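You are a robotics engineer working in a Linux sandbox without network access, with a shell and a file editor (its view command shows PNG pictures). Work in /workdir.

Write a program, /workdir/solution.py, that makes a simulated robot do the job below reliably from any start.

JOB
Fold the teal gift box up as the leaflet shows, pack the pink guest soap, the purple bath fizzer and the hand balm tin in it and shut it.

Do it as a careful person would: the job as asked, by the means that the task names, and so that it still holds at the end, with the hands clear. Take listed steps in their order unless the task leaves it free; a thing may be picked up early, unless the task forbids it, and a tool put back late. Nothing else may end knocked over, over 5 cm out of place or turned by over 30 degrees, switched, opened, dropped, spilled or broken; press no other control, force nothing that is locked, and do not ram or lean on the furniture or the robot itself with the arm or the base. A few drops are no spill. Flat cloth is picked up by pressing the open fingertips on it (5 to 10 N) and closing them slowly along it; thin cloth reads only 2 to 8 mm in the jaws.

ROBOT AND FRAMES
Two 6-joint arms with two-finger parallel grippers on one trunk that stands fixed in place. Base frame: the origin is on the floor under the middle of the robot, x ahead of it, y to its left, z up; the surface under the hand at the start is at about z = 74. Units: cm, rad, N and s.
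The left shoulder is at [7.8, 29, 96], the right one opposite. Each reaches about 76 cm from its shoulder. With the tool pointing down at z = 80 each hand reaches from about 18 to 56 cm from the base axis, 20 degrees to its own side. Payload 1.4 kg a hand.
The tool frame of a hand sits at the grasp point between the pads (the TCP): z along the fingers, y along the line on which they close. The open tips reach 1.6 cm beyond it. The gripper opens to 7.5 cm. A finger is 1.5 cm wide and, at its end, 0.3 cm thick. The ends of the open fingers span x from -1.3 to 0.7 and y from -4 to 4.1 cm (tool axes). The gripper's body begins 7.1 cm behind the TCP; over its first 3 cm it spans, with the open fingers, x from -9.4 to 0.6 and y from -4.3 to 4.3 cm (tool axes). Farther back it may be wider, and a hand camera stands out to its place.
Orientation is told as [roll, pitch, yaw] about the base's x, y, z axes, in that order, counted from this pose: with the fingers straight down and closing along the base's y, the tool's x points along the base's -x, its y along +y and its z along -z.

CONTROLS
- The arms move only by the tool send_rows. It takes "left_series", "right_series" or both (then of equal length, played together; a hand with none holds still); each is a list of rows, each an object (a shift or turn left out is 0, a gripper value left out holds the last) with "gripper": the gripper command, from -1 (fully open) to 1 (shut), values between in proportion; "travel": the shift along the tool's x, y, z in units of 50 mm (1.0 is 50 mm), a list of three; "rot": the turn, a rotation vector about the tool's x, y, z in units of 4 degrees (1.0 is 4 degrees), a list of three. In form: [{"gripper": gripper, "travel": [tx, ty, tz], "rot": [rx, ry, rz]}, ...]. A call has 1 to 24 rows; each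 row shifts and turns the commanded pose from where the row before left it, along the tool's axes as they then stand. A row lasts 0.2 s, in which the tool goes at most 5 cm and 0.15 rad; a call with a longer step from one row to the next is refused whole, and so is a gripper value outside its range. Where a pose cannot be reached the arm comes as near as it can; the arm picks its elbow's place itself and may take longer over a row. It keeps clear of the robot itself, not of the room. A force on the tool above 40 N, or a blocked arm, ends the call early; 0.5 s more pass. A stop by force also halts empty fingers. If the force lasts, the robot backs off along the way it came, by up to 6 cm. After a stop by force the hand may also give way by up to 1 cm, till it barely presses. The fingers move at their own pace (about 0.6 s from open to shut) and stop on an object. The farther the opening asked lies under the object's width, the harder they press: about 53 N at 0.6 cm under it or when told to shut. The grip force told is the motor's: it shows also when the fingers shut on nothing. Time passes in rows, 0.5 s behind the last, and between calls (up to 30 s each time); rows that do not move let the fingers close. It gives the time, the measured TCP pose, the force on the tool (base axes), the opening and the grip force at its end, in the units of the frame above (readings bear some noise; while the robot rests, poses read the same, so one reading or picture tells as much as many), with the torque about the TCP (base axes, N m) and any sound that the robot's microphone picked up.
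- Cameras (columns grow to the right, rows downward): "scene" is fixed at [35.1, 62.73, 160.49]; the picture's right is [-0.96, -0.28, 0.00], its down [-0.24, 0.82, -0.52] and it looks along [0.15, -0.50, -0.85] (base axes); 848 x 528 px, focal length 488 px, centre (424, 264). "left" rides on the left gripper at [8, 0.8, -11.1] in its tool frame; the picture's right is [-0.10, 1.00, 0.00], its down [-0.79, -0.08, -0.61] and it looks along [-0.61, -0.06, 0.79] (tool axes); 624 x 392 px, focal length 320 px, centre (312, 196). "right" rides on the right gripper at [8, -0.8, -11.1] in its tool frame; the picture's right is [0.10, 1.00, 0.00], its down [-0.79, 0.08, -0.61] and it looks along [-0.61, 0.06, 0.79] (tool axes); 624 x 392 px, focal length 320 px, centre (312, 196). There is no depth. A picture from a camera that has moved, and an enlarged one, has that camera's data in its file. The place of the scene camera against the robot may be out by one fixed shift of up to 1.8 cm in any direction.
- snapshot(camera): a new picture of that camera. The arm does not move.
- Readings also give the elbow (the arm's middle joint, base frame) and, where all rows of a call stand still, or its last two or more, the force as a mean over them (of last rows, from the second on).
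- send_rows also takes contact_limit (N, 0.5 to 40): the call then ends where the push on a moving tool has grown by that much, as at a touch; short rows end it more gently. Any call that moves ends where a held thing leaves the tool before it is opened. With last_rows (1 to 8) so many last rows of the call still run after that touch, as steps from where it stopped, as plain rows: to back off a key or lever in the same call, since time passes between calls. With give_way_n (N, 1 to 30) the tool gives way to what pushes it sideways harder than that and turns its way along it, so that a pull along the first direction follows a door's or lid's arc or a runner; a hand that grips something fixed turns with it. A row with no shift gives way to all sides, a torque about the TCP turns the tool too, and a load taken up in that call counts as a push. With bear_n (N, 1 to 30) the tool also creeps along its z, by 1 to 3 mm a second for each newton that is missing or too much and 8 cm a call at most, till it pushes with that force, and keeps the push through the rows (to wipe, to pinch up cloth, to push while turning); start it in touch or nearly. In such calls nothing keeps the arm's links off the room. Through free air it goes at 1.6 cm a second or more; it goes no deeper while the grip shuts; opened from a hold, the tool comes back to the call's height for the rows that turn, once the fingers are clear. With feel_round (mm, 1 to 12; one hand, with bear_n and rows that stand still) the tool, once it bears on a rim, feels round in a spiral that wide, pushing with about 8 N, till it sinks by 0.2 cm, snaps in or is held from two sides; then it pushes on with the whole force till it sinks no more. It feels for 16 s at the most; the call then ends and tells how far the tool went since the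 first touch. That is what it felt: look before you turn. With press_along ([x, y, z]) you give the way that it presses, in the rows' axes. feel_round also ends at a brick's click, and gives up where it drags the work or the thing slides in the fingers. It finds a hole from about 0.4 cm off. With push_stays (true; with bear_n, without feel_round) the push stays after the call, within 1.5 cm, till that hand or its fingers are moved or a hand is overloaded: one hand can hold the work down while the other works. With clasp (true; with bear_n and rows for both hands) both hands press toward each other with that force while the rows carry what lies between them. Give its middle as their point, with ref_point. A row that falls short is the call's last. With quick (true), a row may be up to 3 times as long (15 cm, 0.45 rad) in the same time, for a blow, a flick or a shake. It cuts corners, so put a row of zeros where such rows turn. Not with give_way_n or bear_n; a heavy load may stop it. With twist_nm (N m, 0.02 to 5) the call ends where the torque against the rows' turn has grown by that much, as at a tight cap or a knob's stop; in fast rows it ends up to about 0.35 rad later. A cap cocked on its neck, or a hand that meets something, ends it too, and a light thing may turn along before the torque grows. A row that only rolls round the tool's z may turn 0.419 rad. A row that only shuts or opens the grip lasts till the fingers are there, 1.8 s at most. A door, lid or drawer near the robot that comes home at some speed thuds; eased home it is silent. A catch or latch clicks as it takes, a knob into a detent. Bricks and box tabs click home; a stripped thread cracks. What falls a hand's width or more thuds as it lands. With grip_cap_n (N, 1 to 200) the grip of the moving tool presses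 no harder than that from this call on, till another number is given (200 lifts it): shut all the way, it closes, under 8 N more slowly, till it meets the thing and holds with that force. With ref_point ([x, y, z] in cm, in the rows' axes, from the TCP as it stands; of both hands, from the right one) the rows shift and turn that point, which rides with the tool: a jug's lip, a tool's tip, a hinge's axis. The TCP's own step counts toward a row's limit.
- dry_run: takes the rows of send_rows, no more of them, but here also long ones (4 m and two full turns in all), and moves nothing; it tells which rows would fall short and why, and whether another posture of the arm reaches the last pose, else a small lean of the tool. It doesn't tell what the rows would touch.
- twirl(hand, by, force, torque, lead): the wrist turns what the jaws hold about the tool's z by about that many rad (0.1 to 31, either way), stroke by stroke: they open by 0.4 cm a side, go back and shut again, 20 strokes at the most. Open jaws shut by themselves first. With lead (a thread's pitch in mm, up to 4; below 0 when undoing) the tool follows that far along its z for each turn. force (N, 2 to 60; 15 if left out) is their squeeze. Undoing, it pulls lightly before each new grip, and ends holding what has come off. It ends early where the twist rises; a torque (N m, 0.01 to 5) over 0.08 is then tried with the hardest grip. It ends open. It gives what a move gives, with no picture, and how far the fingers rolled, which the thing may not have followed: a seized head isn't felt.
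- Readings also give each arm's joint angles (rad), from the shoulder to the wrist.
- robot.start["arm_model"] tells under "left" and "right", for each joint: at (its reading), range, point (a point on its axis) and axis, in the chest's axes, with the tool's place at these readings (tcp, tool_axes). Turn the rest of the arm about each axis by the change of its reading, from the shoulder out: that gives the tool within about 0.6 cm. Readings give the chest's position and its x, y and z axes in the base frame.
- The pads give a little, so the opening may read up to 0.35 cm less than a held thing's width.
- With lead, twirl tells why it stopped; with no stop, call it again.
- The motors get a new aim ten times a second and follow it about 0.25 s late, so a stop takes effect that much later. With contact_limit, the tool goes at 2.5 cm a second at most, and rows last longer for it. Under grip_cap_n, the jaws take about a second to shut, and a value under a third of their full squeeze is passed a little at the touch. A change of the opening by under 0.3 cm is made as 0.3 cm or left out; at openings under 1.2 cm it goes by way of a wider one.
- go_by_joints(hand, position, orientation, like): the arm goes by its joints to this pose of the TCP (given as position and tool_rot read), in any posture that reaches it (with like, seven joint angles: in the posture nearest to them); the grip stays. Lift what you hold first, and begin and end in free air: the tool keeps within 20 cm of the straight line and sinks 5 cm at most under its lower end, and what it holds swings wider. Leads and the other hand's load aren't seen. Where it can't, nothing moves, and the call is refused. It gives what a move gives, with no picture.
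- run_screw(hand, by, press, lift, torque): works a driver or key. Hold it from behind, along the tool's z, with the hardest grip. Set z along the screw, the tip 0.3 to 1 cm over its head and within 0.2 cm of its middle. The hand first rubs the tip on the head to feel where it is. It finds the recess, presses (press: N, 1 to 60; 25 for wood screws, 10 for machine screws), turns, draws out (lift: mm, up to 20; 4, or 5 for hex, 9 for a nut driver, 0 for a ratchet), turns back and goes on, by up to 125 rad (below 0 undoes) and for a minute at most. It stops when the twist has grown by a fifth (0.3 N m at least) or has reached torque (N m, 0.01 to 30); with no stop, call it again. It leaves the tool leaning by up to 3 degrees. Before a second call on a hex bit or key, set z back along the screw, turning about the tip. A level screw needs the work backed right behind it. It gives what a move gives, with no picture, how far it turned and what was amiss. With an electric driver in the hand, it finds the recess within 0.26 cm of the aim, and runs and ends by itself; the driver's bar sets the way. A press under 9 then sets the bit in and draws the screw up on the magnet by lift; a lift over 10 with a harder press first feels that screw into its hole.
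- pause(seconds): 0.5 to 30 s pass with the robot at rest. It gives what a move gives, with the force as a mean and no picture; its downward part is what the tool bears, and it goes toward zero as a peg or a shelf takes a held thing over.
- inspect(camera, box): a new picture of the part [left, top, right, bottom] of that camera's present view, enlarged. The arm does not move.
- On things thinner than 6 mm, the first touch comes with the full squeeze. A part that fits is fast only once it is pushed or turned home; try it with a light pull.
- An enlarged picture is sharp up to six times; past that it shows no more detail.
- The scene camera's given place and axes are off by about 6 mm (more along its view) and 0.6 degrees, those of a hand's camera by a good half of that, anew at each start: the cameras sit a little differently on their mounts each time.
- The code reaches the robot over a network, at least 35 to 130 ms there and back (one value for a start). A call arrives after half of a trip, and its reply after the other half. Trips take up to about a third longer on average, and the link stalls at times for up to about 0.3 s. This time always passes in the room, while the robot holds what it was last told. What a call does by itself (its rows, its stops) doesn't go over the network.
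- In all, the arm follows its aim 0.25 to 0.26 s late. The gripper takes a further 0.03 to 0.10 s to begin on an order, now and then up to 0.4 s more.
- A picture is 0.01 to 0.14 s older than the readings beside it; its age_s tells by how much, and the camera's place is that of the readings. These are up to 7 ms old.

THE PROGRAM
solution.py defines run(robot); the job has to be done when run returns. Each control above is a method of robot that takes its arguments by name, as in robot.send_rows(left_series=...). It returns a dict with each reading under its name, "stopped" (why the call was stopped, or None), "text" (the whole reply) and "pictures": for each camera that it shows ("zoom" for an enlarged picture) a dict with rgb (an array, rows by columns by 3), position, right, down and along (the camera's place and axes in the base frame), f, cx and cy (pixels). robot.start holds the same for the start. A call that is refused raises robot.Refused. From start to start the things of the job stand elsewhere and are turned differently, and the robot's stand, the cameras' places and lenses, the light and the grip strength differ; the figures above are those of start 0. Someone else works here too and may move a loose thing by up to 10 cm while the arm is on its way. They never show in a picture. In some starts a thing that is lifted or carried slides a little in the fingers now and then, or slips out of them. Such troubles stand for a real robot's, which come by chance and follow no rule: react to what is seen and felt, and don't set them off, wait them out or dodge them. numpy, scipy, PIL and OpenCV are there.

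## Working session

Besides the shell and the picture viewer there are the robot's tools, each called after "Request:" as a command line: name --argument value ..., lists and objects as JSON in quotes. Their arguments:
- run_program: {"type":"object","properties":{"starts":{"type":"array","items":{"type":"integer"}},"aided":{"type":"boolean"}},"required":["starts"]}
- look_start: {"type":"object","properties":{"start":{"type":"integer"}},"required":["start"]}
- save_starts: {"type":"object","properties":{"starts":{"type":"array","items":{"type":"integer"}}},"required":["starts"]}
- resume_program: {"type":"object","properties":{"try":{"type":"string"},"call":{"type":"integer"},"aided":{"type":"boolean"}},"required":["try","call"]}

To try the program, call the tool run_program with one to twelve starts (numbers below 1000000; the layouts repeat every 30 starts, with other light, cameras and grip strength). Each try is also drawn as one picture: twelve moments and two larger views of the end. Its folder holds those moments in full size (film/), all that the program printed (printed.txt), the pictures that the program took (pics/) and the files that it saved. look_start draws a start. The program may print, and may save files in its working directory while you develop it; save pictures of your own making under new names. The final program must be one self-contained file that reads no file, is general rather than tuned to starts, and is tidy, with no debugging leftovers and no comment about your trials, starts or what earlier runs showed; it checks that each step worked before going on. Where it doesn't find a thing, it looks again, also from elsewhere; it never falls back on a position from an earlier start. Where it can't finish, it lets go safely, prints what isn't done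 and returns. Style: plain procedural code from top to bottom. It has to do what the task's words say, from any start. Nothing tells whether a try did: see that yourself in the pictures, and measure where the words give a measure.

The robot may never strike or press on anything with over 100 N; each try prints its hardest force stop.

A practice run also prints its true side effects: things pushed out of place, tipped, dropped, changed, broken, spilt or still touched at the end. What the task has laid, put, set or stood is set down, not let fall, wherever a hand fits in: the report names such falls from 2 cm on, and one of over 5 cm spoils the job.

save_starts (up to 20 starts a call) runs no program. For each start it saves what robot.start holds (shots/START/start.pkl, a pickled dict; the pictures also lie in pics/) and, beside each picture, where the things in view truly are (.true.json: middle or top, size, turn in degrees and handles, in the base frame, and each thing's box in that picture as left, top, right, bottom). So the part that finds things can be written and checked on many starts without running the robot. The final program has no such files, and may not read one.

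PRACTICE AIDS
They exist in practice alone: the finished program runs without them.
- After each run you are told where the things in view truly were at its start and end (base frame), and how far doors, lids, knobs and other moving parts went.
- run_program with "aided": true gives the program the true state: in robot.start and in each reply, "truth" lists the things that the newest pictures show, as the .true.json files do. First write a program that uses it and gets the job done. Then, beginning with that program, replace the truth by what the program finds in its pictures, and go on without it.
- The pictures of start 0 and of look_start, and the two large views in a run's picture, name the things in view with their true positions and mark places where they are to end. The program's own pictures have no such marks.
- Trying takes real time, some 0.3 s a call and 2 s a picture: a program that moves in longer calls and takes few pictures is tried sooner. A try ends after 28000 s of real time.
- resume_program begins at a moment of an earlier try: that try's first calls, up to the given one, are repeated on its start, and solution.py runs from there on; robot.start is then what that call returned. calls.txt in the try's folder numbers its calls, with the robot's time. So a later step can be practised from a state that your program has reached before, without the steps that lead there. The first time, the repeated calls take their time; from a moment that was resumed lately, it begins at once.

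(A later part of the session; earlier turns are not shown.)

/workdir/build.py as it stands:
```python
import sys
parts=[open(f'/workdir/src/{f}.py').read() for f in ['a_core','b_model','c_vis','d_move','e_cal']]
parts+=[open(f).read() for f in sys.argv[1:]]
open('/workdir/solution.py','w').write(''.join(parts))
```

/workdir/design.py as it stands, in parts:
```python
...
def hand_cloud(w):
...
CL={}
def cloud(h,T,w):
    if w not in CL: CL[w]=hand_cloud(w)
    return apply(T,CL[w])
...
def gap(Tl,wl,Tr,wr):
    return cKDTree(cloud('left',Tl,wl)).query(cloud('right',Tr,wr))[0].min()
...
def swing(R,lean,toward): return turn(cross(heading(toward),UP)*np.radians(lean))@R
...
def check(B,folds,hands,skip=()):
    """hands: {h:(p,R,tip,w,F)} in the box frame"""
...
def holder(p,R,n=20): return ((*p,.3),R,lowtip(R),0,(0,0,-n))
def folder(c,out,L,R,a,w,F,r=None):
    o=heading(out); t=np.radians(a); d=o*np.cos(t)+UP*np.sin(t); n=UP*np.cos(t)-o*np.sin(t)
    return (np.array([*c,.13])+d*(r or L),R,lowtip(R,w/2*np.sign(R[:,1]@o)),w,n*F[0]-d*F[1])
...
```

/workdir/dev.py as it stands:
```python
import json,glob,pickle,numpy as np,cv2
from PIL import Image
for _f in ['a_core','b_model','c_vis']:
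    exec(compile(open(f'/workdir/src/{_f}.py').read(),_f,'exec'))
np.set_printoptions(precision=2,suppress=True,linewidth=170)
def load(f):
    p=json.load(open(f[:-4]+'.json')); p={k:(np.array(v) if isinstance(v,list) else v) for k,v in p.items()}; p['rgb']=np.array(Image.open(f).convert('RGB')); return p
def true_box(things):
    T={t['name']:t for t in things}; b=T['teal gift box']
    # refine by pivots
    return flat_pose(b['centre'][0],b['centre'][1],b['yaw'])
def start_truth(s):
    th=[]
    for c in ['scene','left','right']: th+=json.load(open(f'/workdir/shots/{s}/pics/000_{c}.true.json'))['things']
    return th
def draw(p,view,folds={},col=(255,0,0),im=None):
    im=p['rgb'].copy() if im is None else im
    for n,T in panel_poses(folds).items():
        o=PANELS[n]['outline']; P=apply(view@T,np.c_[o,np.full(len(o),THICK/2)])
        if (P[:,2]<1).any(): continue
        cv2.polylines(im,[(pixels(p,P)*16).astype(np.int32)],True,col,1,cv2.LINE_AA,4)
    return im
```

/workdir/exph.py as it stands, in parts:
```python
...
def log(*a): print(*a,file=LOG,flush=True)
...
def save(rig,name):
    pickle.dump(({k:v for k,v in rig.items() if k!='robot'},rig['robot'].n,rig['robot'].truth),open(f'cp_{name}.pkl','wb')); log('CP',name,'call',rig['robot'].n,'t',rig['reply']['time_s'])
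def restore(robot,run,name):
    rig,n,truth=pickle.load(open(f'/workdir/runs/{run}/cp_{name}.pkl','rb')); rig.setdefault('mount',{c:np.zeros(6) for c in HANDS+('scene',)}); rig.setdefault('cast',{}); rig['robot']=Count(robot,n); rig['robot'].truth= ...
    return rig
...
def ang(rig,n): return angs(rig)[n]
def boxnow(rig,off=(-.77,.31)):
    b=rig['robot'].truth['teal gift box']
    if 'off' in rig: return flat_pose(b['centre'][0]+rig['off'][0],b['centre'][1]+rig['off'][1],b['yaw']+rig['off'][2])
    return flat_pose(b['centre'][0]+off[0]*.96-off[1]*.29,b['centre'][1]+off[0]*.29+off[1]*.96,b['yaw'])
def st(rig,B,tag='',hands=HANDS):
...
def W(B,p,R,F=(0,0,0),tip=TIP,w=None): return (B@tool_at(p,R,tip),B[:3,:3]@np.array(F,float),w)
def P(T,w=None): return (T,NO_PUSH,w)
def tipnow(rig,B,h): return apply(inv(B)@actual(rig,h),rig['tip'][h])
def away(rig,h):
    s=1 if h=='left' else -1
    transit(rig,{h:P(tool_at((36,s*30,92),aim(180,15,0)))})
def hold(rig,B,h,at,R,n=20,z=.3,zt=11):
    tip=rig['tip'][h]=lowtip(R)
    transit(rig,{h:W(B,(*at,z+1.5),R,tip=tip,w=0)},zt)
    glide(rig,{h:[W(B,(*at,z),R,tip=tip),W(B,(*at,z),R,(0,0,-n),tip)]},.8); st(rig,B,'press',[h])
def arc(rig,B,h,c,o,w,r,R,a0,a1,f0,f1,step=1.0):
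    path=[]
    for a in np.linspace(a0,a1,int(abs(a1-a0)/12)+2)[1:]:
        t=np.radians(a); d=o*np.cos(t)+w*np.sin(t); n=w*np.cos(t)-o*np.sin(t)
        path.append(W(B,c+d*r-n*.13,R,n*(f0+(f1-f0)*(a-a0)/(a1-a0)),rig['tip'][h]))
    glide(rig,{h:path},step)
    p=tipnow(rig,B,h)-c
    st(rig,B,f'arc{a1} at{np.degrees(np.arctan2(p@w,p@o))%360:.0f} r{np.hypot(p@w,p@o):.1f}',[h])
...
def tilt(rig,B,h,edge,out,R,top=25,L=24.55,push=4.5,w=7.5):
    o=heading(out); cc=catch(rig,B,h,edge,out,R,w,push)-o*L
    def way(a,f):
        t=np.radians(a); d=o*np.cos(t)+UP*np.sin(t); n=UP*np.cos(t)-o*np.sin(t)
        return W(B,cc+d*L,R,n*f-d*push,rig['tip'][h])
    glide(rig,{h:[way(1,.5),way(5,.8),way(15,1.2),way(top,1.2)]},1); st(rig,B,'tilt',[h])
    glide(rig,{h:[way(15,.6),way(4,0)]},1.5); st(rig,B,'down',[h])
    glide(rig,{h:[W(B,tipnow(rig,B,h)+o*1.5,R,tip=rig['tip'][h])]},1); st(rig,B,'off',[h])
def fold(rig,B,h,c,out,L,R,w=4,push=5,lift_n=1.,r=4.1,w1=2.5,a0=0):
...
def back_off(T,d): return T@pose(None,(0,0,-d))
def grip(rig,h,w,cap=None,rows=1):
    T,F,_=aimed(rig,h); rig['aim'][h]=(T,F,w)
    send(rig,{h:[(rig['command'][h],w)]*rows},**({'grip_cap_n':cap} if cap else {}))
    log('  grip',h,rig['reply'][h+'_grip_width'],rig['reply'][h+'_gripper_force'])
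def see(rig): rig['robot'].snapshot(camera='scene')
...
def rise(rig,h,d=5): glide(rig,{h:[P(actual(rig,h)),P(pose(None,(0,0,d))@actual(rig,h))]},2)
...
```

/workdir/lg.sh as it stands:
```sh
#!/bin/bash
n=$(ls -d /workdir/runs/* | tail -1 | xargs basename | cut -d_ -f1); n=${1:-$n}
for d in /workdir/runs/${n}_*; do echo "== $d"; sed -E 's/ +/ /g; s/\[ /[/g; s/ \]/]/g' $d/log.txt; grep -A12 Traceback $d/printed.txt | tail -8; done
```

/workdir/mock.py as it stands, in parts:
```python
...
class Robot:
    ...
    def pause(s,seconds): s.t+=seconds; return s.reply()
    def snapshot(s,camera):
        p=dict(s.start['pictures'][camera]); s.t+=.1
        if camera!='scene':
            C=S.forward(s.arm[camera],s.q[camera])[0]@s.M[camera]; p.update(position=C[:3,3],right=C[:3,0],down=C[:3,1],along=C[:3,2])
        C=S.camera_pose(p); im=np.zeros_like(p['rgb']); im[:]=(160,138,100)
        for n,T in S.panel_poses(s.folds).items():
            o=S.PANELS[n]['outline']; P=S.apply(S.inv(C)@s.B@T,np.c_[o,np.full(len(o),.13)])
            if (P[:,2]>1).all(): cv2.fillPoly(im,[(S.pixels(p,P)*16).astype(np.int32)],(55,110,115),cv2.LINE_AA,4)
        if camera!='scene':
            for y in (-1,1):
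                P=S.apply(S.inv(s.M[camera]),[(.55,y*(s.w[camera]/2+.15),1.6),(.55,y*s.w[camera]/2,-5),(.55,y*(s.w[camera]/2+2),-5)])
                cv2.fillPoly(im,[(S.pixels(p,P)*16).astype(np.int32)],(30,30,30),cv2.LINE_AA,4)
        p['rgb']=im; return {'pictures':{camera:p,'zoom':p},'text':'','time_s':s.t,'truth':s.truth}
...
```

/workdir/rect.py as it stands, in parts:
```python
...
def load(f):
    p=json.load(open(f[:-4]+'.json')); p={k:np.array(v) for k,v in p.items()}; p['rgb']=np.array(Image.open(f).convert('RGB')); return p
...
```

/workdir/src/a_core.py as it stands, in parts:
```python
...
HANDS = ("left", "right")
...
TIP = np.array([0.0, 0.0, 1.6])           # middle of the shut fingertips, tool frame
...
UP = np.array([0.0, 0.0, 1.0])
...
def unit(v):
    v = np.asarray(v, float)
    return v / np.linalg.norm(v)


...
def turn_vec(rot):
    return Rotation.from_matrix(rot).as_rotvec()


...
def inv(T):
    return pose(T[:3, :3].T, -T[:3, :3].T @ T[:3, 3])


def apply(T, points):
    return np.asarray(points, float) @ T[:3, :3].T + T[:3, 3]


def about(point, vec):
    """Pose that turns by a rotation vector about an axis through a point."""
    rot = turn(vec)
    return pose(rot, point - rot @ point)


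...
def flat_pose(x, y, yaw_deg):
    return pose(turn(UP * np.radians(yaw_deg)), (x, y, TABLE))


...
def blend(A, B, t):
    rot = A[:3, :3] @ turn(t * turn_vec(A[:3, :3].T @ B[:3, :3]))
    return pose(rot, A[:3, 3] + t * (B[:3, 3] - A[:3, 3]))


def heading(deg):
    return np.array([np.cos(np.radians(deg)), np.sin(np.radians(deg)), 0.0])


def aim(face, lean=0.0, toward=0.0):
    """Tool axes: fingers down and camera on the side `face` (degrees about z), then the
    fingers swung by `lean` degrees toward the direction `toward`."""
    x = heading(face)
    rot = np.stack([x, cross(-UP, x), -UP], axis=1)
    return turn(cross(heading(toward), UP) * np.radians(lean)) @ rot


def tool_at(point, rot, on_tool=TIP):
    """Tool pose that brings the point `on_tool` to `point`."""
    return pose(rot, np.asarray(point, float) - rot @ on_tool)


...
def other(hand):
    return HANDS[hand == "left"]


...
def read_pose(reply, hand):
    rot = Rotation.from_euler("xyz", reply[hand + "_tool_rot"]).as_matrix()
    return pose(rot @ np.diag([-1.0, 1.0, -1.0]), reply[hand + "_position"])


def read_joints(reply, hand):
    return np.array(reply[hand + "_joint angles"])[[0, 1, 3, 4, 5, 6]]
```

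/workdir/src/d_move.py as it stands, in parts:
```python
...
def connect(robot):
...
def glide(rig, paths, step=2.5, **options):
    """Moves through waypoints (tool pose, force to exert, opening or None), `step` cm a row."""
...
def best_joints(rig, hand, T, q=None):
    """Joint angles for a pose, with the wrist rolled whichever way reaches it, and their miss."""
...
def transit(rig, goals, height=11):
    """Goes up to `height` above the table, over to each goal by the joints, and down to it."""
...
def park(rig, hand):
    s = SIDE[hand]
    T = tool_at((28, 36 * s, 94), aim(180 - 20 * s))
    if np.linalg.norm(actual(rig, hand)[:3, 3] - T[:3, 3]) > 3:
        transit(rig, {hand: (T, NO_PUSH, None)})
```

```bash
cd /workdir; cat > d2.py <<'E'
from design import *
F={'side+':90,'side-':90,'front':90,'top':90,'inner':90,'front ear+':90,'front ear-':90,'back ear+':81,'back ear-':81}
for b in ((40,-12,0),(43,-12,10),(41,-15,5)):
    B=flat_pose(*b); print(b)
    Rf=swing(aim(90,25,270),8,180); Rn=swing(aim(270,20,90),8,0)
    print(' t+',check(B,F,{'right':holder((-11,21),aim(270,20,90),12),'left':folder((-9.2,24),0,22.8,Rf,0,7.5,(1,4.5))}))
    print(' t+30',check(B,F,{'right':holder((-11,21),aim(270,20,90),12),'left':folder((-9.2,24),0,22.8,Rf,30,7.5,(1,4.5))}))
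    print(' t-',check(B,F,{'left':holder((11,23),aim(90,20,270),12),'right':folder((9.2,21),180,22.8,Rn,0,7.5,(1,4.5))}))
    R=swing(aim(270,20,90),15,0)
    for a in (0,90,170): print(' f-',a,check(B,F,{'left':holder((3,25),swing(aim(90,35,270),20,180)),'right':folder((-9.2,21),180,4.4,R,a,2.5,(6,0),3.6)}))
    R=swing(aim(90,25,270),10,180)
    for a in (0,90,170): print(' f+',a,check(B,{**F,'wing-':92},{'right':holder((-2,21),swing(aim(270,20,90),30,0)),'left':folder((9.2,24),0,4.4,R,a,2.5,(6,0),3.6)}))
    R=swing(aim(180,20,270),8,0)
    for a in (0,90,170): print(' flap',a,check(B,{**F,'wing-':92,'wing+':92},{'right':holder((0,19.5),aim(270,30,90)),'left':folder((0,28.8),90,4.4,R,a,2.5,(6,0),3.6)}))
E
python3 d2.py
```

```text
(40, -12, 0)
 t+ r:el1.6 m1.1j3 x25 z2.2 b3.2 l:el1.1 m0.6j3 x46 z1.2 b11.7 gap10.9/13.2
 t+30 r:el1.6 m1.1j3 x25 z2.2 b3.2 l:el1.1 m0.3j3 x43 z12.6 b16.8 gap7.5/9.6
 t- l:el1.2 m0.7j3 x47 z2.2 b9.7 r:el1.7 m1.2j3 x24 z1.2 b3.6 gap7.7/13.1
 f- 0 l:el1.4 m0.6j3 x41 z2.3 b13.8 r:el1.8 m1.3j1 x21 z0.8 b4.0 gap11.3/12.6
 f- 90 l:el1.4 m0.6j3 x41 z2.3 b13.8 r:el1.7 m1.2j3 x24 z4.4 b6.4 gap5.2/9.6
 f- 170 l:el1.4 m0.6j3 x41 z2.3 b13.8 r:el1.6 m1.2j3 x28 z1.4 b3.2 gap6.0/5.7
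 f+ 0 r:el1.7 m1.2j1 x25 z1.7 b0.9 l:el0.8 m0.4j3 x49 z0.5 b12.0 gap19.3/12.1
 f+ 90 r:el1.7 m1.2j1 x25 z1.7 b0.9 l:el1.2 m0.5j3 x45 z4.1 b13.4 gap10.3/9.0
 f+ 170 r:el1.7 m1.2j1 x25 z1.7 b0.9 l:el1.4 m0.7j3 x42 z1.2 b11.5 gap9.7/5.2
 flap 0 r:el1.4 m1.1j3 x36 z2.4 b3.8 l:el2.0 m1.2j3 x29 z1.0 b6.5 gap9.4/5.7
 flap 90 r:el1.4 m1.1j3 x36 z2.4 b3.8 l:el1.9 m1.1j3 x29 z4.6 b7.0 gap4.5/2.9
 flap 170 r:el1.4 m1.1j3 x36 z2.4 b3.8 l:el1.9 m1.2j3 x29 z1.6 b3.9 gap3.3/0.3
(43, -12, 10)
 t+ r:el1.7 m1.1j3 x23 z2.2 b3.2 l:el1.3 m0.7j3 x44 z1.2 b11.7 gap11.3/13.2
 t+30 r:el1.7 m1.1j3 x23 z2.2 b3.2 l:el1.3 m0.5j3 x41 z12.6 b16.8 gap7.6/9.6
 t- l:el1.4 m0.9j3 x45 z2.2 b9.7 r:el1.8 m1.2j3 x23 z1.2 b3.6 gap7.5/13.1
 f- 0 l:el1.6 m0.8j3 x39 z2.3 b13.8 r:el2.0 m1.4j5 x19 z0.8 b4.0 gap10.8/12.6
 f- 90 l:el1.6 m0.8j3 x39 z2.3 b13.8 r:el1.8 m1.3j3 x23 z4.4 b6.4 gap4.7/9.6
 f- 170 l:el1.6 m0.8j3 x39 z2.3 b13.8 r:el1.7 m1.3j5 x26 z1.4 b3.2 gap6.0/5.7
 f+ 0 r:el1.9 m1.2j5 x25 z1.7 b0.9 l:el1.1 m0.6j3 x47 z0.5 b12.0 gap20.5/12.1
 f+ 90 r:el1.9 m1.2j5 x25 z1.7 b0.9 l:el1.4 m0.7j3 x43 z4.1 b13.4 gap11.4/9.0
 f+ 170 r:el1.9 m1.2j5 x25 z1.7 b0.9 l:el1.6 m0.9j3 x40 z1.2 b11.5 gap10.9/5.2
 flap 0 r:el1.4 m1.0j3 x35 z2.4 b3.8 l:el2.2 m1.2j4 x25 z1.0 b6.5 gap8.3/5.7
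 flap 90 r:el1.4 m1.0j3 x35 z2.4 b3.8 l:el2.1 m1.2j3 x26 z4.6 b7.0 gap3.6/2.9
 flap 170 r:el1.4 m1.0j3 x35 z2.4 b3.8 l:el2.0 m1.3j4 x27 z1.6 b3.9 gap2.7/0.3
(41, -15, 5)
 t+ r:el1.8 m1.2j3 x23 z2.2 b3.2 l:el1.2 m0.7j3 x45 z1.2 b11.7 gap11.2/13.2
 t+30 r:el1.8 m1.2j3 x23 z2.2 b3.2 l:el1.2 m0.4j3 x42 z12.6 b16.8 gap7.4/9.6
 t- l:el1.3 m0.8j3 x45 z2.2 b9.7 r:el1.9 m1.3j3 x23 z1.2 b3.6 gap7.6/13.1
 f- 0 l:el1.5 m0.7j3 x40 z2.3 b13.8 r:el2.0 m1.4j5 x19 z0.8 b4.0 gap10.9/12.6
 f- 90 l:el1.5 m0.7j3 x40 z2.3 b13.8 r:el1.9 m1.3j3 x23 z4.4 b6.4 gap4.9/9.6
 f- 170 l:el1.5 m0.7j3 x40 z2.3 b13.8 r:el1.8 m1.3j5 x26 z1.4 b3.2 gap6.1/5.7
 f+ 0 r:el2.0 m1.2j5 x25 z1.7 b0.9 l:el1.0 m0.5j3 x47 z0.5 b12.0 gap19.9/12.1
 f+ 90 r:el2.0 m1.2j5 x25 z1.7 b0.9 l:el1.2 m0.6j3 x44 z4.1 b13.4 gap10.8/9.0
 f+ 170 r:el2.0 m1.2j5 x25 z1.7 b0.9 l:el1.5 m0.8j3 x40 z1.2 b11.5 gap10.4/5.2
 flap 0 r:el1.6 m1.1j4 x35 z2.4 b3.8 l:el2.1 m1.2j4 x27 z1.0 b6.5 gap8.5/5.7
 flap 90 r:el1.6 m1.1j4 x35 z2.4 b3.8 l:el2.0 m1.2j3 x27 z4.6 b7.0 gap3.6/2.9
 flap 170 r:el1.6 m1.1j4 x35 z2.4 b3.8 l:el2.0 m1.3j3 x27 z1.6 b3.9 gap2.9/0.3
```

```bash
cd /workdir; cat >> exph.py <<'E'

def crush2(rig,B,h,c,out,R,r=3.5,fs=(7,10,14,20)):
    o=heading(out); arc(rig,B,h,c,o,UP,r,R,80,138,4,6)
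    for f in fs:
        p=tipnow(rig,B,h)-c; a=np.degrees(np.arctan2(p@UP,p@o))%360
        t=np.radians(min(a+15,175)); n=unit(UP*np.cos(t)-o*np.sin(t)-.3*UP)
        glide(rig,{h:[W(B,c+r*(o*np.cos(t)+UP*np.sin(t)),R,n*f,rig['tip'][h])]},.8); st(rig,B,f'force{f} from{a:.0f}',[h])
    arc(rig,B,h,c,o,UP,r,R,170,150,3,3); arc(rig,B,h,c,o,UP,r,R,150,80,2,0)
def front_grip(u=0): return tool_at((u,-7.8,3.8),aim(180,10,0))
E
cat > exp.py <<'E'

def run(robot):
    rig=restore(robot,'047_start48','tray'); B=boxnow(rig); h='right'
    R=aim(270,8,90); hold(rig,B,h,(-1,-7.6),R,15,z=5.7,zt=8); rise(rig,h,3); st(rig,B,'pressed',[])
    G=front_grip(); rig['tip'][h]=TIP; B2=flat_pose(41,-12,5)
    transit(rig,{h:P(back_off(B@G,4),4)},8); glide(rig,{h:[P(B@G)]},1.5); grip(rig,h,0,25)
    glide(rig,{h:[P(blend(B,B2,t)@G) for t in np.linspace(0,1,5)]},1.2); see(rig); st(rig,B2,'dragged',[h]); B=boxnow(rig)
    hold(rig,B,'left',(0,31),aim(90,30,270),15)
    def way(a,f=.8): return (B@about(np.array([0,28.8,.13]),np.radians([-a,0,0]))@G,UP*f,None)
    glide(rig,{h:[way(a) for a in np.linspace(0,45,5)]},2.5); st(rig,B,'tilted',[h])
    glide(rig,{h:[way(a,0) for a in np.linspace(45,0,5)]},2.5); st(rig,B,'down',[h])
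    grip(rig,h,3); glide(rig,{h:[P(back_off(B@G,4))]},2); rise(rig,'left'); see(rig); st(rig,B,'left',[]); B=boxnow(rig)
    transit(rig,{'left':W(B,(12,34,14),aim(110,20,300),w=7.5)})
    Rf=swing(aim(90,25,270),8,180); Rn=swing(aim(270,20,90),8,0)
    hold(rig,B,'right',(-11,21),aim(270,20,90),14)
    tilt(rig,B,'left',(13.6,24),0,Rf,33,L=22.8)
    rise(rig,'right'); st(rig,B,'free',[]); B=boxnow(rig)
    hold(rig,B,'left',(11,23),aim(90,20,270),14)
    tilt(rig,B,'right',(-13.6,21),180,Rn,33,L=22.8)
    rise(rig,'left'); see(rig); st(rig,B,'free',[]); B=boxnow(rig); save(rig,'tilted')
    hold(rig,B,'left',(3,25),swing(aim(90,35,270),20,180))
    R=swing(aim(270,20,90),15,0)
    c=fold(rig,B,'right',(-9.2,21),180,4.4,R,r=3.5,lift_n=1.1,push=5.5)
    if ang(rig,'wing-')<40: return
    crush2(rig,B,'right',c,180,R)
    away(rig,'left'); B=boxnow(rig)
    hold(rig,B,'right',(-1,21),swing(aim(270,25,90),22,0))
    R=swing(aim(90,25,270),10,180)
    c=fold(rig,B,'left',(9.2,24.5),0,4.4,R,w=7,r=3.5,lift_n=1.1,push=5.5)
    if ang(rig,'wing+')<40: return
    crush2(rig,B,'left',c,0,R); save(rig,'wings')
    rise(rig,'left'); B=boxnow(rig)
    hold(rig,B,'right',(-3,18.5),aim(270,28,90),22)
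    R=swing(aim(180,20,270),8,0)
    c=fold(rig,B,'left',(5,28.8),90,4.45,R,r=3.5,lift_n=1.3,push=6.5)
    if ang(rig,'flap')<40: return
    crush2(rig,B,'left',c,90,R); save(rig,'flap')
E
python3 build.py exph.py exp.py; python3 mock.py 18 047_start48 tray
```

```text
  MISS right 1.6 [0.83 0.8  0.93 1.49 1.96 0.82]
  MISS right 6.6 [0.93 0.75 0.85 1.49 2.08 0.8 ]
  MISS right 11.5 [1.03 0.79 0.68 1.49 2.26 0.72]
  MISS right 11.5 [1.03 0.79 0.68 1.49 2.26 0.72]
  MISS right 6.6 [0.93 0.75 0.85 1.49 2.08 0.8 ]
  MISS right 1.6 [0.83 0.8  0.93 1.49 1.96 0.82]
  MISS right 0.6 [ 1.08  1.28  0.55  0.9   1.53 -0.49]
  MISS right 2.0 [ 1.03  1.17  0.55  0.94  1.52 -0.53]
  MISS right 10.2 [ 1.08  1.26  0.55  0.93  1.53 -0.49]
  MISS right 3.9 [ 1.09  1.36  0.55  0.85  1.54 -0.48]
99 up20 R[ 0.27 19.62  2.6 ] F[-0. -0.  0.] box[0. 0.] -0 t0 
101 up35 R[-0.35 19.47  2.86] F[-0.  -0.1  0. ] box[0. 0.] -0 t0 
102 up80 R[ 0.78 19.04  2.55] F[-0.1 -0.1  0.1] box[0. 0.] -0 t0 
done 102.10000000000005 cpu 0.7535505294799805
```

```bash
cd /workdir; sed -i "s/G=front_grip();/G=pinch_pose({'side-':90},'side-',(-14.4,3),25,(0,-1));/" exp.py; python3 - <<'E'
import re
s=open('/workdir/mock.py').read()
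if 'MOVE' not in s:
    s=s.replace("    def snapshot(s,camera):\n","    def snapshot(s,camera):\n        if 'MOVE' in os.environ:\n            for t in s.truth:\n                if t['name']=='teal gift box': x,y,a=eval(os.environ['MOVE']); t['centre']=[x,y,74.1]; t['yaw']=a\n                if 'now' in t and 'NOW' in os.environ: t['now']=max(t['now'],float(os.environ['NOW']))\n")
open('/workdir/mock.py','w').write(s)
E
python3 build.py exph.py exp.py; NOW=50 MOVE=41,-12,5 python3 mock.py 18 047_start48 tray
```

```text
  MISS right 3.0 [ 1.09  0.69  1.08  1.49  1.78 -0.6 ]
  MISS right 3.0 [ 1.09  0.69  1.08  1.49  1.78 -0.6 ]
167 arc150 at158 r3.6 L[ 4.31 19.73  1.25] F[-0.   0.   0.1] box[0. 0.] 0 t0 
169 arc80 at78 r3.5 L[ 4.65 23.79  3.3 ] F[0. 0. 0.] box[0. 0.] 0 t0 
CP flap call 293 t 168.85000000000002
done 168.85000000000002 cpu 0.973736047744751
```

```bash
cd /workdir; sed -i "s/np.linspace(0,45,5)/np.linspace(0,38,5)/; s/np.linspace(45,0,5)/np.linspace(38,0,5)/" exp.py; python3 build.py exph.py exp.py; NOW=50 MOVE=41,-12,5 python3 mock.py 18 047_start48 tray
```

```text
  MISS right 0.4 [ 1.03  0.69  1.13  1.49  1.71 -0.64]
  MISS right 0.4 [ 1.03  0.69  1.13  1.49  1.71 -0.64]
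166 arc150 at158 r3.6 L[ 4.31 19.73  1.25] F[-0.   0.   0.1] box[0. 0.] 0 t0 
167 arc80 at78 r3.5 L[ 4.65 23.79  3.3 ] F[0. 0. 0.] box[0. 0.] 0 t0 
CP flap call 293 t 167.25000000000003
done 167.25000000000003 cpu 1.056859016418457
```

Request:
resume_program --try "047_start48" --call 205 --aided true

```text
start 48: the program ran to its end; ended at 512 s after 47 calls; force stops 0; side effects: wb box lid is still touched; picture: runs/048_start48/film.png
truly, at the start (base frame, cm): teal gift box middle [41.6, 11.6, 74.1], turned 17.0 degrees; pink guest soap middle [29.4, -14.4, 75.2], turned -113.0 degrees; teal gift box inside top [41.5, 11.8, 74.3], turned 17.0 degrees; purple bath fizzer middle [48.6, -14.2, 75.1], turned 37.0 degrees; hand balm tin middle [52.4, -26.2, 75.0], turned 71.0 degrees; teal gift box left side middle [29.8, 8.0, 74.1], turned to 0.0 degrees (shut 90.0, open 0.0); teal gift box left back ear middle [26.7, 18.3, 74.1], turned to 0.0 degrees (shut 90.0, open 0.0); teal gift box left front ear middle [32.9, -2.3, 74.1], turned to -0.0 degrees (shut 90.0, open 0.0); teal gift box back wall middle [38.4, 22.0, 74.1], turned to -0.0 degrees (shut 90.0, open 0.0); teal gift box front wall middle [44.7, 1.2, 74.1], turned to -0.0 degrees (shut 90.0, open 0.0); teal gift box left lid wing middle [24.5, 28.9, 74.1], turned to 0.0 degrees (shut 90.0, open 0.0); teal gift box wall top middle [45.6, -1.6, 74.1], turned to -0.0 degrees (shut 90.0, open 0.0); teal gift box inner wall middle [46.4, -4.4, 74.1], turned to -0.0 degrees (shut 90.0, open 0.0); teal gift box lid middle [35.4, 31.8, 74.1], turned to 0.0 degrees (shut 90.0, open 0.0); teal gift box right side middle [53.3, 15.2, 74.1], turned to 0.0 degrees (shut 90.0,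 open 0.0); teal gift box right back ear middle [50.2, 25.5, 74.1], turned to 0.0 degrees (shut 90.0, open 0.0)
truly, at the end (base frame, cm): teal gift box middle [41.8, -12.3, 74.2], turned 3.0 degrees; pink guest soap middle [33.2, -34.2, 75.2], turned 179.0 degrees; teal gift box inside top [41.8, -12.1, 74.3], turned 3.0 degrees; purple bath fizzer middle [43.7, -35.5, 75.1], turned 37.0 degrees; hand balm tin middle [52.4, -26.2, 75.0], turned 71.0 degrees; teal gift box lid middle [40.7, 8.8, 74.1], turned to -0.0 degrees (shut 90.0, open 0.0); teal gift box lid flap middle [40.3, 18.6, 74.4], turned to 7.7 degrees (shut 90.0, open 0.0); teal gift box right lid wing middle [52.0, 9.7, 74.2], turned to 1.4 degrees (shut 90.0, open 0.0); teal gift box back wall middle [41.2, -1.5, 74.1], turned to -0.0 degrees (shut 90.0, open 0.0); teal gift box left lid wing middle [29.5, 8.6, 74.4], turned to 7.5 degrees (shut 90.0, open 0.0); teal gift box right back ear middle [48.1, -3.7, 76.8], turned to 81.0 degrees (shut 90.0, open 0.0); teal gift box left back ear middle [34.6, -4.4, 76.9], turned to 81.3 degrees (shut 90.0, open 0.0); teal gift box right side middle [51.4, -11.8, 76.8], turned to 90.2 degrees (shut 90.0, open 0.0); teal gift box left side middle [32.1, -12.7, 76.8], turned to 88.8 degrees (shut 90.0, open 0.0); teal gift box wall top middle [42.1, -20.1, 79.5], turned to 82.8 degrees (shut 90.0, open 0.0); teal gift box inner wall middle [42.1, -19.7, 76.9], turned to 96.4 degrees (shut 90.0, open 0.0)
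truly, parts that move: teal gift box left side turns from 90 (shut) to 0 (open) degrees: 0 at the start, 0 to 90.3 on the way, 88.8 at the end; teal gift box left back ear turns from 90 (shut) to 0 (open) degrees: 0 at the start, 0 to 81.6 on the way, 81.3 at the end; teal gift box left front ear turns from 90 (shut) to 0 (open) degrees: -0 at the start, -0 to 89.6 on the way, 89.6 at the end; teal gift box back wall turns from 90 (shut) to 0 (open) degrees: -0 at the start, -1.9 to 0.4 on the way, -0 at the end; teal gift box front wall turns from 90 (shut) to 0 (open) degrees: -0 at the start, -0 to 90 on the way, 89.5 at the end; teal gift box left lid wing turns from 90 (shut) to 0 (open) degrees: 0 at the start, 0 to 30.3 on the way, 7.5 at the end; teal gift box wall top turns from 90 (shut) to 0 (open) degrees: -0 at the start, -0 to 82.8 on the way, 82.8 at the end; teal gift box inner wall turns from 90 (shut) to 0 (open) degrees: -0 at the start, -0 to 110.2 on the way, 96.4 at the end
```

```bash
cd /workdir; ./lg.sh | cut -c1-200
```

```text
== /workdir/runs/048_start48
431 press R[-1.33 -7.72 5.52] F[-0. -0. -14.4] box[0. 0.] -0 t0 top=82.7 inner=96.4
432 pressed box[0. 0.] -0 t0 
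 grip right 0.23 25.0
442 dragged R[-9.76 3.91 3.48] F[0.1 -0. 0.] box[-0.7 0.2] -0 t0 
448 press L[-0.84 31.73 0.34] F[1.5 -2.1 -16.7] box[0. 0.] 0 t0 side-=90.0
 MISS right 0.4 [1.01 0.69 1.12 1.49 1.71 -0.64]
451 tilted R[-9.26 10.63 18.15] F[-0.5 0.8 1.] box[-0. 5.7] 0 t37 side-=88.7 back=-1.9 lid=2.9 flap=33.2
 MISS right 0.4 [1.01 0.69 1.12 1.49 1.71 -0.64]
453 down R[-9.49 3.81 3.75] F[0.1 0.9 -1.7] box[-0.4 -0.1] -1 t1 back=0.4 lid=-0.6 be+=81.0 flap=0.7
 grip right 3.04 0.1
457 left box[-0.3 -0.1] -1 t0 back=0.1 lid=-0.1 flap=7.7
465 press R[-11.12 20.99 0.38] F[0.3 0.3 -14.8] box[0. 0.] -0 t0 wing-=-0.0
470 slide L[13.96 24.64 0.23] F[-4.8 -0.3 -1.2] box[0. 0.] -0 t0 wing+=0.8
471 in L[13.95 24.64 0.44] F[-5.3 -0.3 -0.7] box[0. 0.] -0 t1 wing-=0.7
475 tilt L[10.23 24.57 12.98] F[-4.2 -0.6 -1.4] box[-1.5 0.1] -0 t33 wing-=30.3 wing+=3.5
477 down L[13.73 24.88 2.67] F[-4.3 -1. -1.8] box[0.1 0.1] 1 t6 wing-=6.0 wing+=1.9
478 off L[15.25 25.03 3.41] F[0. -1.2 -1.4] box[0.1 0.1] 1 t1 wing-=1.2 wing+=1.4
479 free box[0.1 0.1] 1 t0 wing-=7.6
484 press L[10.56 23.33 0.26] F[0.6 -1.3 -14.] box[-0.1 0.] 0 t0 wing+=0.0
490 slide R[-13.38 20.73 0.08] F[3.2 0.4 -2.7] box[-0.1 0.] 0 t0 
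490 in R[-13.4 20.73 0.09] F[4.8 0.5 -2.3] box[-0.1 0.] 0 t0 
 STOP 492.9 None ['right hand out of reach, approached as far as the arm can: row 9 (row 9: the arm would meet the other arm; short by 0.8 cm and 0.0 rad)']
493 tilt R[-11.82 20.65 6.28] F[-0. 0. -0.1] box[0.2 -0.] 0 t14 wing-=18.3 lid=-0.4 wing+=13.3
 STOP 493.6 None ['right hand out of reach, approached as far as the arm can: row 1 (row 1: the arm would meet the other arm; short by 2.4 cm and 0.105 rad)']
494 down R[-11.82 20.65 6.26] F[-0. -0. 0.2] box[0.2 -0.] 0 t14 
495 off R[-11.69 20.7 6.52] F[-1.7 0.5 -0.3] box[0.3 -0.] 0 t14 wing+=13.8
496 free box[0.7 0.1] -1 t0 be-=81.3 wing-=11.4 lid=0.0 wing+=1.4
CP tilted call 243 t 496.1
501 press L[2.84 25.61 0.26] F[1.3 -1.6 -20.1] box[0. 0.] -0 t0 
507 slide R[-6.98 20.97 1.68] F[-5.5 -0.1 2.7] box[0. 0.] -0 t0 wing-=7.5
509 in R[0.87 21.52 5.58] F[-3.2 0.9 -2.3] box[0. 0.] -0 t0 
 STOP 510.7 None ['right hand out of reach, approached as far as the arm can: row 6 (row 6: the arm would meet the other arm; short by 0.7 cm and 0.0 rad)']
511 up20 R[0.94 21.28 6.19] F[-0.1 -0.2 0.2] box[0. 0.] -0 t0 
 STOP 511.4 None ['right hand out of reach, approached as far as the arm can: row 1 (row 1: the arm would meet the other arm; short by 2.6 cm and 0.017 rad)']
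511 up35 R[0.93 21.27 6.16] F[-0.1 -0. 0.] box[0. 0.] -0 t0 
 STOP 512.2 None ['right hand out of reach, approached as far as the arm can: row 1 (row 1: the arm would meet the other arm; short by 1.5 cm and 0.017 rad)']
512 up80 R[1.61 21.22 6.48] F[-0.1 -0. 0.] box[0. 0.] -0 t0 
```

```bash
cd /workdir; cp exp.py exp_lid.py; cat > exp.py <<'E'

def run(robot):
    rig=connect(robot); rng=np.random.default_rng(1); out=[]
    def row(A,B):
        d=inv(A)@B; return {"travel":(d[:3,3]/5).tolist(),"rot":(np.degrees(turn_vec(d[:3,:3]))/4).tolist()}
    while len(out)<260:
        RL=aim(rng.choice([90,90,180,rng.uniform(70,280)]),rng.uniform(0,42),rng.uniform(180,330))
        RR=aim(rng.choice([270,270,180,rng.uniform(120,300)]),rng.uniform(0,42),rng.uniform(0,150))
        m=np.array([rng.uniform(34,50),rng.uniform(-6,14),rng.uniform(80,86)]); d=heading(rng.uniform(-20,130))+UP*rng.normal()*.25
        rows={h:[] for h in HANDS}; last=dict(rig['command']); poses=[]; w={h:rng.choice([0,0,7.5]) for h in HANDS}
        for k in range(24):
            s=34-k*1.45; T={'left':tool_at(m+d*s*.4,RL),'right':tool_at(m-d*s*.6,RR)}; poses.append(T)
            for h in HANDS: rows[h].append(dict(row(last[h],T[h]),gripper=1-w[h]/3.75))
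            last=T
        if max(best_joints(rig,h,poses[k][h])[1] for h in HANDS for k in (0,12,23))>.1: continue
        try: r=robot.dry_run(left_series=rows['left'],right_series=rows['right'])
        except robot.Refused as e: log('ref',e); break
        out.append((poses,w,r['text']))
        if len(out)<4: log(r['text'][:700])
    pickle.dump(out,open('probe.pkl','wb'))
E
python3 build.py exph.py exp.py
```

```text
(no output)
```

Request:
run_program --starts '[0]' --aided true

```text
start 0: the program ran to its end; ended at 43 s after 260 calls; force stops 0; side effects: none; picture: runs/049_start0/film.png
truly, at the start (base frame, cm): teal gift box middle [43.5, 18.0, 74.1], turned -11.0 degrees; pink guest soap middle [41.5, -5.8, 75.2], turned 159.0 degrees; teal gift box inside top [43.5, 18.2, 74.3], turned -11.0 degrees; purple bath fizzer middle [43.3, -21.9, 75.1], turned -155.0 degrees; hand balm tin middle [57.3, -14.0, 75.0], turned -154.0 degrees; teal gift box left front ear middle [29.3, 9.9, 74.1], turned to -0.0 degrees (shut 90.0, open 0.0); teal gift box left side middle [31.4, 20.4, 74.1], turned to 0.0 degrees (shut 90.0, open 0.0); teal gift box front wall middle [41.4, 7.4, 74.1], turned to -0.0 degrees (shut 90.0, open 0.0); teal gift box wall top middle [40.8, 4.5, 74.1], turned to -0.0 degrees (shut 90.0, open 0.0); teal gift box inner wall middle [40.2, 1.6, 74.1], turned to -0.0 degrees (shut 90.0, open 0.0); teal gift box left back ear middle [33.6, 31.0, 74.1], turned to 0.0 degrees (shut 90.0, open 0.0); teal gift box back wall middle [45.6, 28.6, 74.1], turned to -0.0 degrees (shut 90.0, open 0.0); teal gift box right front ear middle [53.5, 5.0, 74.1], turned to -0.0 degrees (shut 90.0, open 0.0); teal gift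 box right side middle [55.6, 15.6, 74.1], turned to 0.0 degrees (shut 90.0, open 0.0); teal gift box left lid wing middle [36.7, 41.3, 74.1], turned to 0.0 degrees (shut 90.0, open 0.0); teal gift box lid middle [47.7, 38.7, 74.1], turned to 0.0 degrees (shut 90.0, open 0.0)
truly, at the end (base frame, cm): teal gift box middle [43.5, 18.0, 74.1], turned -11.0 degrees; pink guest soap middle [41.5, -5.8, 75.2], turned 159.0 degrees; teal gift box inside top [43.5, 18.2, 74.3], turned -11.0 degrees; purple bath fizzer middle [43.3, -21.9, 75.1], turned -155.0 degrees; hand balm tin middle [57.3, -14.0, 75.0], turned -154.0 degrees; teal gift box left front ear middle [29.3, 9.9, 74.1], turned to -0.0 degrees (shut 90.0, open 0.0); teal gift box left side middle [31.4, 20.4, 74.1], turned to 0.0 degrees (shut 90.0, open 0.0); teal gift box front wall middle [41.4, 7.4, 74.1], turned to -0.0 degrees (shut 90.0, open 0.0); teal gift box wall top middle [40.8, 4.5, 74.1], turned to -0.0 degrees (shut 90.0, open 0.0); teal gift box inner wall middle [40.2, 1.6, 74.1], turned to -0.0 degrees (shut 90.0, open 0.0); teal gift box left back ear middle [33.6, 31.0, 74.1], turned to 0.0 degrees (shut 90.0, open 0.0); teal gift box back wall middle [45.6, 28.6, 74.1], turned to -0.0 degrees (shut 90.0, open 0.0); teal gift box right front ear middle [53.5, 5.0, 74.1], turned to -0.0 degrees (shut 90.0, open 0.0); teal gift box right side middle [55.6, 15.6, 74.1], turned to 0.0 degrees (shut 90.0, open 0.0); teal gift box left lid wing middle [36.7, 41.3, 74.1], turned to 0.0 degrees (shut 90.0, open 0.0); teal gift box lid middle [47.7, 38.7, 74.1], turned to 0.0 degrees (shut 90.0, open 0.0)
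truly, parts that move: teal gift box left front ear turns from 90 (shut) to 0 (open) degrees: -0 at the start, -0 to -0 on the way, -0 at the end; teal gift box left side turns from 90 (shut) to 0 (open) degrees: 0 at the start, 0 to 0 on the way, 0 at the end; teal gift box front wall turns from 90 (shut) to 0 (open) degrees: -0 at the start, -0 to -0 on the way, -0 at the end; teal gift box wall top turns from 90 (shut) to 0 (open) degrees: -0 at the start, -0 to -0 on the way, -0 at the end; teal gift box inner wall turns from 90 (shut) to 0 (open) degrees: -0 at the start, -0 to -0 on the way, -0 at the end; teal gift box left back ear turns from 90 (shut) to 0 (open) degrees: 0 at the start, 0 to 0 on the way, 0 at the end; teal gift box back wall turns from 90 (shut) to 0 (open) degrees: -0 at the start, -0 to -0 on the way, -0 at the end; teal gift box right front ear turns from 90 (shut) to 0 (open) degrees: -0 at the start, -0 to -0 on the way, -0 at the end
```

```bash
cd /workdir; ./lg.sh | cut -c1-700
```

```text
== /workdir/runs/049_start0
left hand would fall short: row 22, 23 (row 22: the arm would meet the other arm; short by 0.7 cm and 0.0 rad; another posture of the arm reaches the last pose)
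right hand would fall short: row 21, 22 (row 21: the arm would meet the other arm; short by 0.7 cm and 0.0 rad; another posture of the arm reaches the last pose)
every row is in reach
every row is in reach
```

```bash
cd /workdir; cat > d3.py <<'E'
from design import *
import re
D=pickle.load(open('runs/049_start0/probe.pkl','rb'))
res=[]
for poses,w,text in D:
    ks=[(int(a),float(b)) for a,b in re.findall(r'row (\d+): the arm would meet the other arm; short by ([\d.]+)',text)]
    if not ks:
        g=min(gap(p['left'],w['left'],p['right'],w['right']) for p in poses[14:]); res.append((None,g,text[:60])); continue
    k=min(ks)[0]-1
    p=poses[k]; a=cloud('left',p['left'],w['left']); b=cloud('right',p['right'],w['right'])
    d,i=cKDTree(a).query(b); j=d.argmin()
    g0=gap(poses[k-1]['left'],w['left'],poses[k-1]['right'],w['right'])
    res.append((k,d[j],g0,CL[w['left']][i[j]],CL[w['right']][j],w['left'],w['right']))
free=[r[1] for r in res if r[0] is None]; print(len(free),np.percentile(free,[0,10,50,90]))
hit=sorted([r for r in res if r[0] is not None],key=lambda r:-r[1]); print(len(hit),np.percentile([r[1] for r in hit],[0,10,25,50,75,90,100]))
for r in hit[:22]: print(r[0],round(r[1],1),round(r[2],1),*r[3:])
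E
python3 d3.py
```

```text
151 [0.01 0.04 0.07 0.14]
109 [ 0.04  0.08  0.13  0.21  0.62  2.86 25.44]
0 25.4 0.1 [ -3.46  -3.16 -20.5 ] [ 0.6 -4.3 -7.1] 0.0 0.0
0 18.1 0.0 [ -5.1   -3.23 -23.5 ] [ -3.46  -3.16 -17.5 ] 7.5 0.0
0 14.9 0.1 [  9.7   2.1 -10.3] [-9.4 -4.5 -6.2] 0.0 7.5
3 7.7 9.1 [ -6.56  -2.5  -23.5 ] [ -5.1   -3.23 -19.  ] 0.0 0.0
13 5.7 7.1 [ -4.4  -4.3 -10.1] [-1.9 -4.3 -7.1] 0.0 0.0
11 5.0 6.6 [-2.75 -4.34 -0.8 ] [ -9.4   4.3 -10.1] 7.5 7.5
10 4.2 5.6 [ -7.67   0.47 -14.5 ] [-9.4  2.4 -5.6] 0.0 0.0
15 3.4 4.7 [-8.7  -2.15 -5.  ] [ -3.15   4.3  -10.1 ] 0.0 7.5
14 3.2 4.7 [ -9.4    2.87 -10.1 ] [-7.77 -1.9  -4.4 ] 7.5 0.0
13 3.1 4.4 [ -5.1   -3.23 -13.  ] [-9.4  0.  -5.6] 0.0 0.0
11 2.9 4.1 [  9.7  -2.1 -10.3] [ -9.4   4.3 -10.1] 0.0 7.5
11 2.8 4.0 [-9.4 -4.3 -7.1] [-9.4  -1.43 -7.1 ] 0.0 0.0
14 2.8 4.1 [-9.4 -4.3 -8.6] [  0.6  -4.3 -10.1] 0.0 0.0
13 2.7 4.2 [-7.77 -1.9  -4.4 ] [ -9.4  -4.3 -10.1] 0.0 0.0
12 2.7 3.9 [-6.38  1.65 -3.8 ] [ -9.4  -4.3 -10.1] 0.0 0.0
13 2.3 3.5 [-9.4   4.03 -6.8 ] [  0.6   4.3 -10.1] 0.0 7.5
17 2.0 3.4 [ 0.6 -4.3 -8.6] [ 0.6  4.3 -7.1] 0.0 0.0
14 1.8 2.8 [ -9.4  -4.3 -10.1] [-3.95 -3.21 -6.2 ] 7.5 0.0
12 1.7 3.1 [ -9.4   4.3 -10.1] [-4.4  4.3 -7.1] 0.0 0.0
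10 1.7 2.8 [ -6.56  -2.5  -19.  ] [-9.4 -4.3 -7.1] 0.0 0.0
10 1.6 3.0 [ -9.4   -1.43 -10.1 ] [-9.4   3.75 -5.6 ] 7.5 7.5
15 1.5 1.8 [  8.   -2.1 -10.3] [ -7.67   0.47 -11.5 ] 0.0 0.0
```

```bash
cd /workdir; cat > d3.py <<'E'
from design import *
import re
from scipy.optimize import minimize
D=pickle.load(open('runs/049_start0/probe.pkl','rb'))
L=[];R=[];Y=[];ID=[]
for n,(poses,w,text) in enumerate(D):
    ks=[int(a) for a in re.findall(r'row (\d+): the arm would meet the other arm',text)]
    if not ks and 'every row' not in text: continue
    k=min(ks)-1 if ks else 24
    if k==0: print(text[:200]); continue
    for j in range(min(k+1,24)):
        L.append(poses[j]['left']);R.append(poses[j]['right']);Y.append(j==k);ID.append(n)
L,R,Y,ID=map(np.array,(L,R,Y,ID)); print(len(set(ID)),Y.sum())
t=np.linspace(0,1,14)[:,None]
def dist(x):
    p=np.array([x[0],0,x[1]])*(1-t)+np.array([x[2],0,x[3]])*t; r=(x[4]*(1-t)+x[5]*t)[:,0]
    a=np.einsum('nij,kj->nki',L[:,:3,:3],p)+L[:,None,:3,3]; b=np.einsum('nij,kj->nki',R[:,:3,:3],p)+R[:,None,:3,3]
    return (np.linalg.norm(a[:,:,None]-b[:,None],axis=-1)-r[:,None]-r[None]).min((1,2))
def err(x):
    d=dist(x); return np.where(Y,np.maximum(d,0),np.maximum(-d,0))
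best=None
for x0 in ([-4.4,-7,-4.4,-22,6,5],[0,0,-4.4,-22,2,5],[-4.4,-5,-4.4,-12,6,6]):
    r=minimize(lambda x:(np.log1p(err(x)**2)*np.where(Y,3,1)).sum(),x0,method='Powell',options={'maxfev':1500}); print(r.x,r.fun)
    if best is None or r.fun<best.fun: best=r
d=dist(best.x); print(np.percentile(d[Y],[0,10,25,50,75,90,95,100])); print(np.percentile([d[(ID==i)&~Y].min() for i in set(ID)],[0,5,10,25,50]))
E
python3 d3.py
```

```text
left hand would fall short: row 1, 2, 3, 4 (row 1: the arm would meet the other arm; short by 2.9 cm and 0.14 rad; another posture of the arm reaches the last pose)
left hand would fall short: row 1 (row 1: the arm would meet the other arm; short by 13.1 cm and 0.611 rad; another posture of the arm reaches the last pose)
right hand would fall short: row 1 (row 1:
left hand would fall short: row 1, 2, 17 (row 1: the arm would meet the other arm; short by 1.1 cm and 0.0 rad; another posture of the arm reaches the last pose)
right hand would fall short: row 1, 2 
230 106
[-12.54  10.57  39.29 -13.35   0.85   0.52] 632.9362259520992
[-13.27  -0.19  34.75   9.65   0.91   0.23] 554.4270189450333
[-1.67  7.09 -1.74  5.29  1.42 -0.88] 962.2885679147312
[-0.67 -0.34  0.19  1.48  3.79  7.09  9.51 27.86]
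[-1.23 -0.94 -0.8  -0.31  0.24]
```

```bash
cd /workdir; cat > d3.py <<'E'
from design import *
import re
D=pickle.load(open('runs/049_start0/probe.pkl','rb'))
c=hand_cloud(0); parts={'fing':c[(c[:,2]>-4.3)],'body':c[(c[:,2]<=-4.3)&(c[:,2]>-10.2)&(c[:,0]<1)],'wrist':c[(c[:,2]<=-10.2)&(c[:,0]<-.5)],'cam':c[c[:,0]>1]}
def g(p,a,b): return min(cKDTree(apply(p[h],parts[a])).query(apply(p[other(h)],parts[b]))[0].min() for h in HANDS)
pairs=[('body','body'),('body','wrist'),('wrist','wrist'),('fing','body'),('cam','body'),('cam','cam'),('cam','wrist')]
F=[];H=[]
for n,(poses,w,text) in enumerate(D):
    ks=[int(a) for a in re.findall(r'row (\d+): the arm would meet the other arm',text)]
    if 'every row' in text: F.append([min(g(poses[k],*pr) for k in range(8,24)) for pr in pairs])
    elif ks and min(ks)>1: H.append([g(poses[min(ks)-1],*pr) for pr in pairs]+[n])
F=np.array(F);H=np.array(H); print(pairs); print(len(F)); print(np.percentile(F,[0,10,25,50],axis=0)); print(np.percentile(H[:,:-1],[0,10,25,50,75,90,100],axis=0))
for r in H[::9]: print(r,re.findall(r'(left|right) hand would fall short: row ([\d, ]+)',D[int(r[-1])][2]))
E
python3 d3.py
```

```text
[('body', 'body'), ('body', 'wrist'), ('wrist', 'wrist'), ('fing', 'body'), ('cam', 'body'), ('cam', 'cam'), ('cam', 'wrist')]
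124
[[0.03 0.04 0.05 0.03 0.05 0.17 0.06]
 [0.05 0.12 0.14 0.09 0.31 1.65 0.26]
 [0.07 0.19 0.27 0.12 0.43 4.99 0.58]
 [0.1  0.33 1.14 0.18 1.12 9.16 2.86]]
[[ 0.05  0.07  0.32  0.16  0.19  0.41  0.29]
 [ 0.12  0.38  2.78  0.24  0.56  6.23  1.91]
 [ 0.17  0.59  3.65  0.37  2.58 11.72  4.89]
 [ 0.25  1.41  4.81  1.02  5.64 16.46  8.55]
 [ 0.97  3.17  5.8   3.05  8.67 19.84 11.68]
 [ 3.2   4.47  7.72  5.21 10.62 22.4  13.5 ]
 [13.07 13.25 15.21 17.05 16.27 25.97 17.46]]
[0.13 1.51 3.88 2.38 3.08 4.65 4.93 0.  ] [('left', '22, 23 '), ('right', '21, 22 ')]
[ 0.43  0.36  4.83  1.3   6.15 17.13 11.44 27.  ] [('left', '17, 18 '), ('right', '16, 17 ')]
[ 0.18  0.49  2.11  0.33  6.66 19.54 11.12 48.  ] [('left', '22 ')]
[ 0.2   1.57  3.63  0.53  3.17 12.54  5.65 67.  ] [('right', '21, 22 ')]
[ 8.86  7.64 11.51  8.62 16.27 23.99 17.46 86.  ] [('left', '12 '), ('right', '1, 2, 3, 4, 5 ')]
[  6.1    1.66   5.9    6.89  10.53  21.9   13.22 116.  ] [('left', '11 ')]
[ 13.07   9.03   7.72  17.05  14.84  20.63  13.24 139.  ] [('left', '5 '), ('right', '4, 5 ')]
[  3.19   3.1    5.83   4.61   5.    17.43   9.48 161.  ] [('left', '14, 15, 16 '), ('right', '15, 16 ')]
[  0.5    1.6    5.71   1.43   8.84  14.34   4.87 176.  ] [('right', '15, 16 ')]
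[  2.76   5.36   6.54   6.23   5.6   15.47   8.61 196.  ] [('left', '15 ')]
[  0.35   1.84   4.53   1.91   3.7   12.74   6.71 215.  ] [('left', '21, 22 '), ('right', '20, 21 ')]
[  0.88   3.11   6.84   3.25   9.27  19.07  12.4  238.  ] [('left', '12 ')]
```

```bash
cd /workdir; cat > exp.py <<'E'

def run(robot):
    rig=connect(robot); rng=np.random.default_rng(1); out=[]
    def row(A,B):
        d=inv(A)@B; return {"travel":(d[:3,3]/5).tolist(),"rot":(np.degrees(turn_vec(d[:3,:3]))/4).tolist()}
    park(rig,'right')
    while len(out)<360:
        RL=aim(rng.choice([90,90,180,rng.uniform(70,280)]),rng.uniform(0,42),rng.uniform(180,330))
        m=np.array([rng.uniform(36,52),rng.uniform(0,16),rng.uniform(82,86)])
        if best_joints(rig,'left',tool_at(m,RL))[1]>.1: continue
        transit(rig,{'left':P(tool_at(m,RL),0)},8); n=0
        for _ in range(200):
            RR=aim(rng.choice([270,270,180,rng.uniform(120,300)]),rng.uniform(0,42),rng.uniform(0,150))
            d=heading(rng.uniform(-20,130))+UP*rng.normal()*.25
            poses=[tool_at(m-d*(32-k*1.4),RR) for k in range(24)]
            if max(best_joints(rig,'right',poses[k])[1] for k in (0,12,20))>.1: continue
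            r=robot.dry_run(right_series=[row(a,b) for a,b in zip([rig['command']['right']]+poses,poses)])
            out.append(([{'left':read_pose(rig['reply'],'left'),'right':p} for p in poses],read_joints(rig['reply'],'left'),r['text'])); n+=1
            if n==12: break
    pickle.dump(out,open('probe.pkl','wb'))
E
python3 build.py exph.py exp.py
```

```text
(no output)
```

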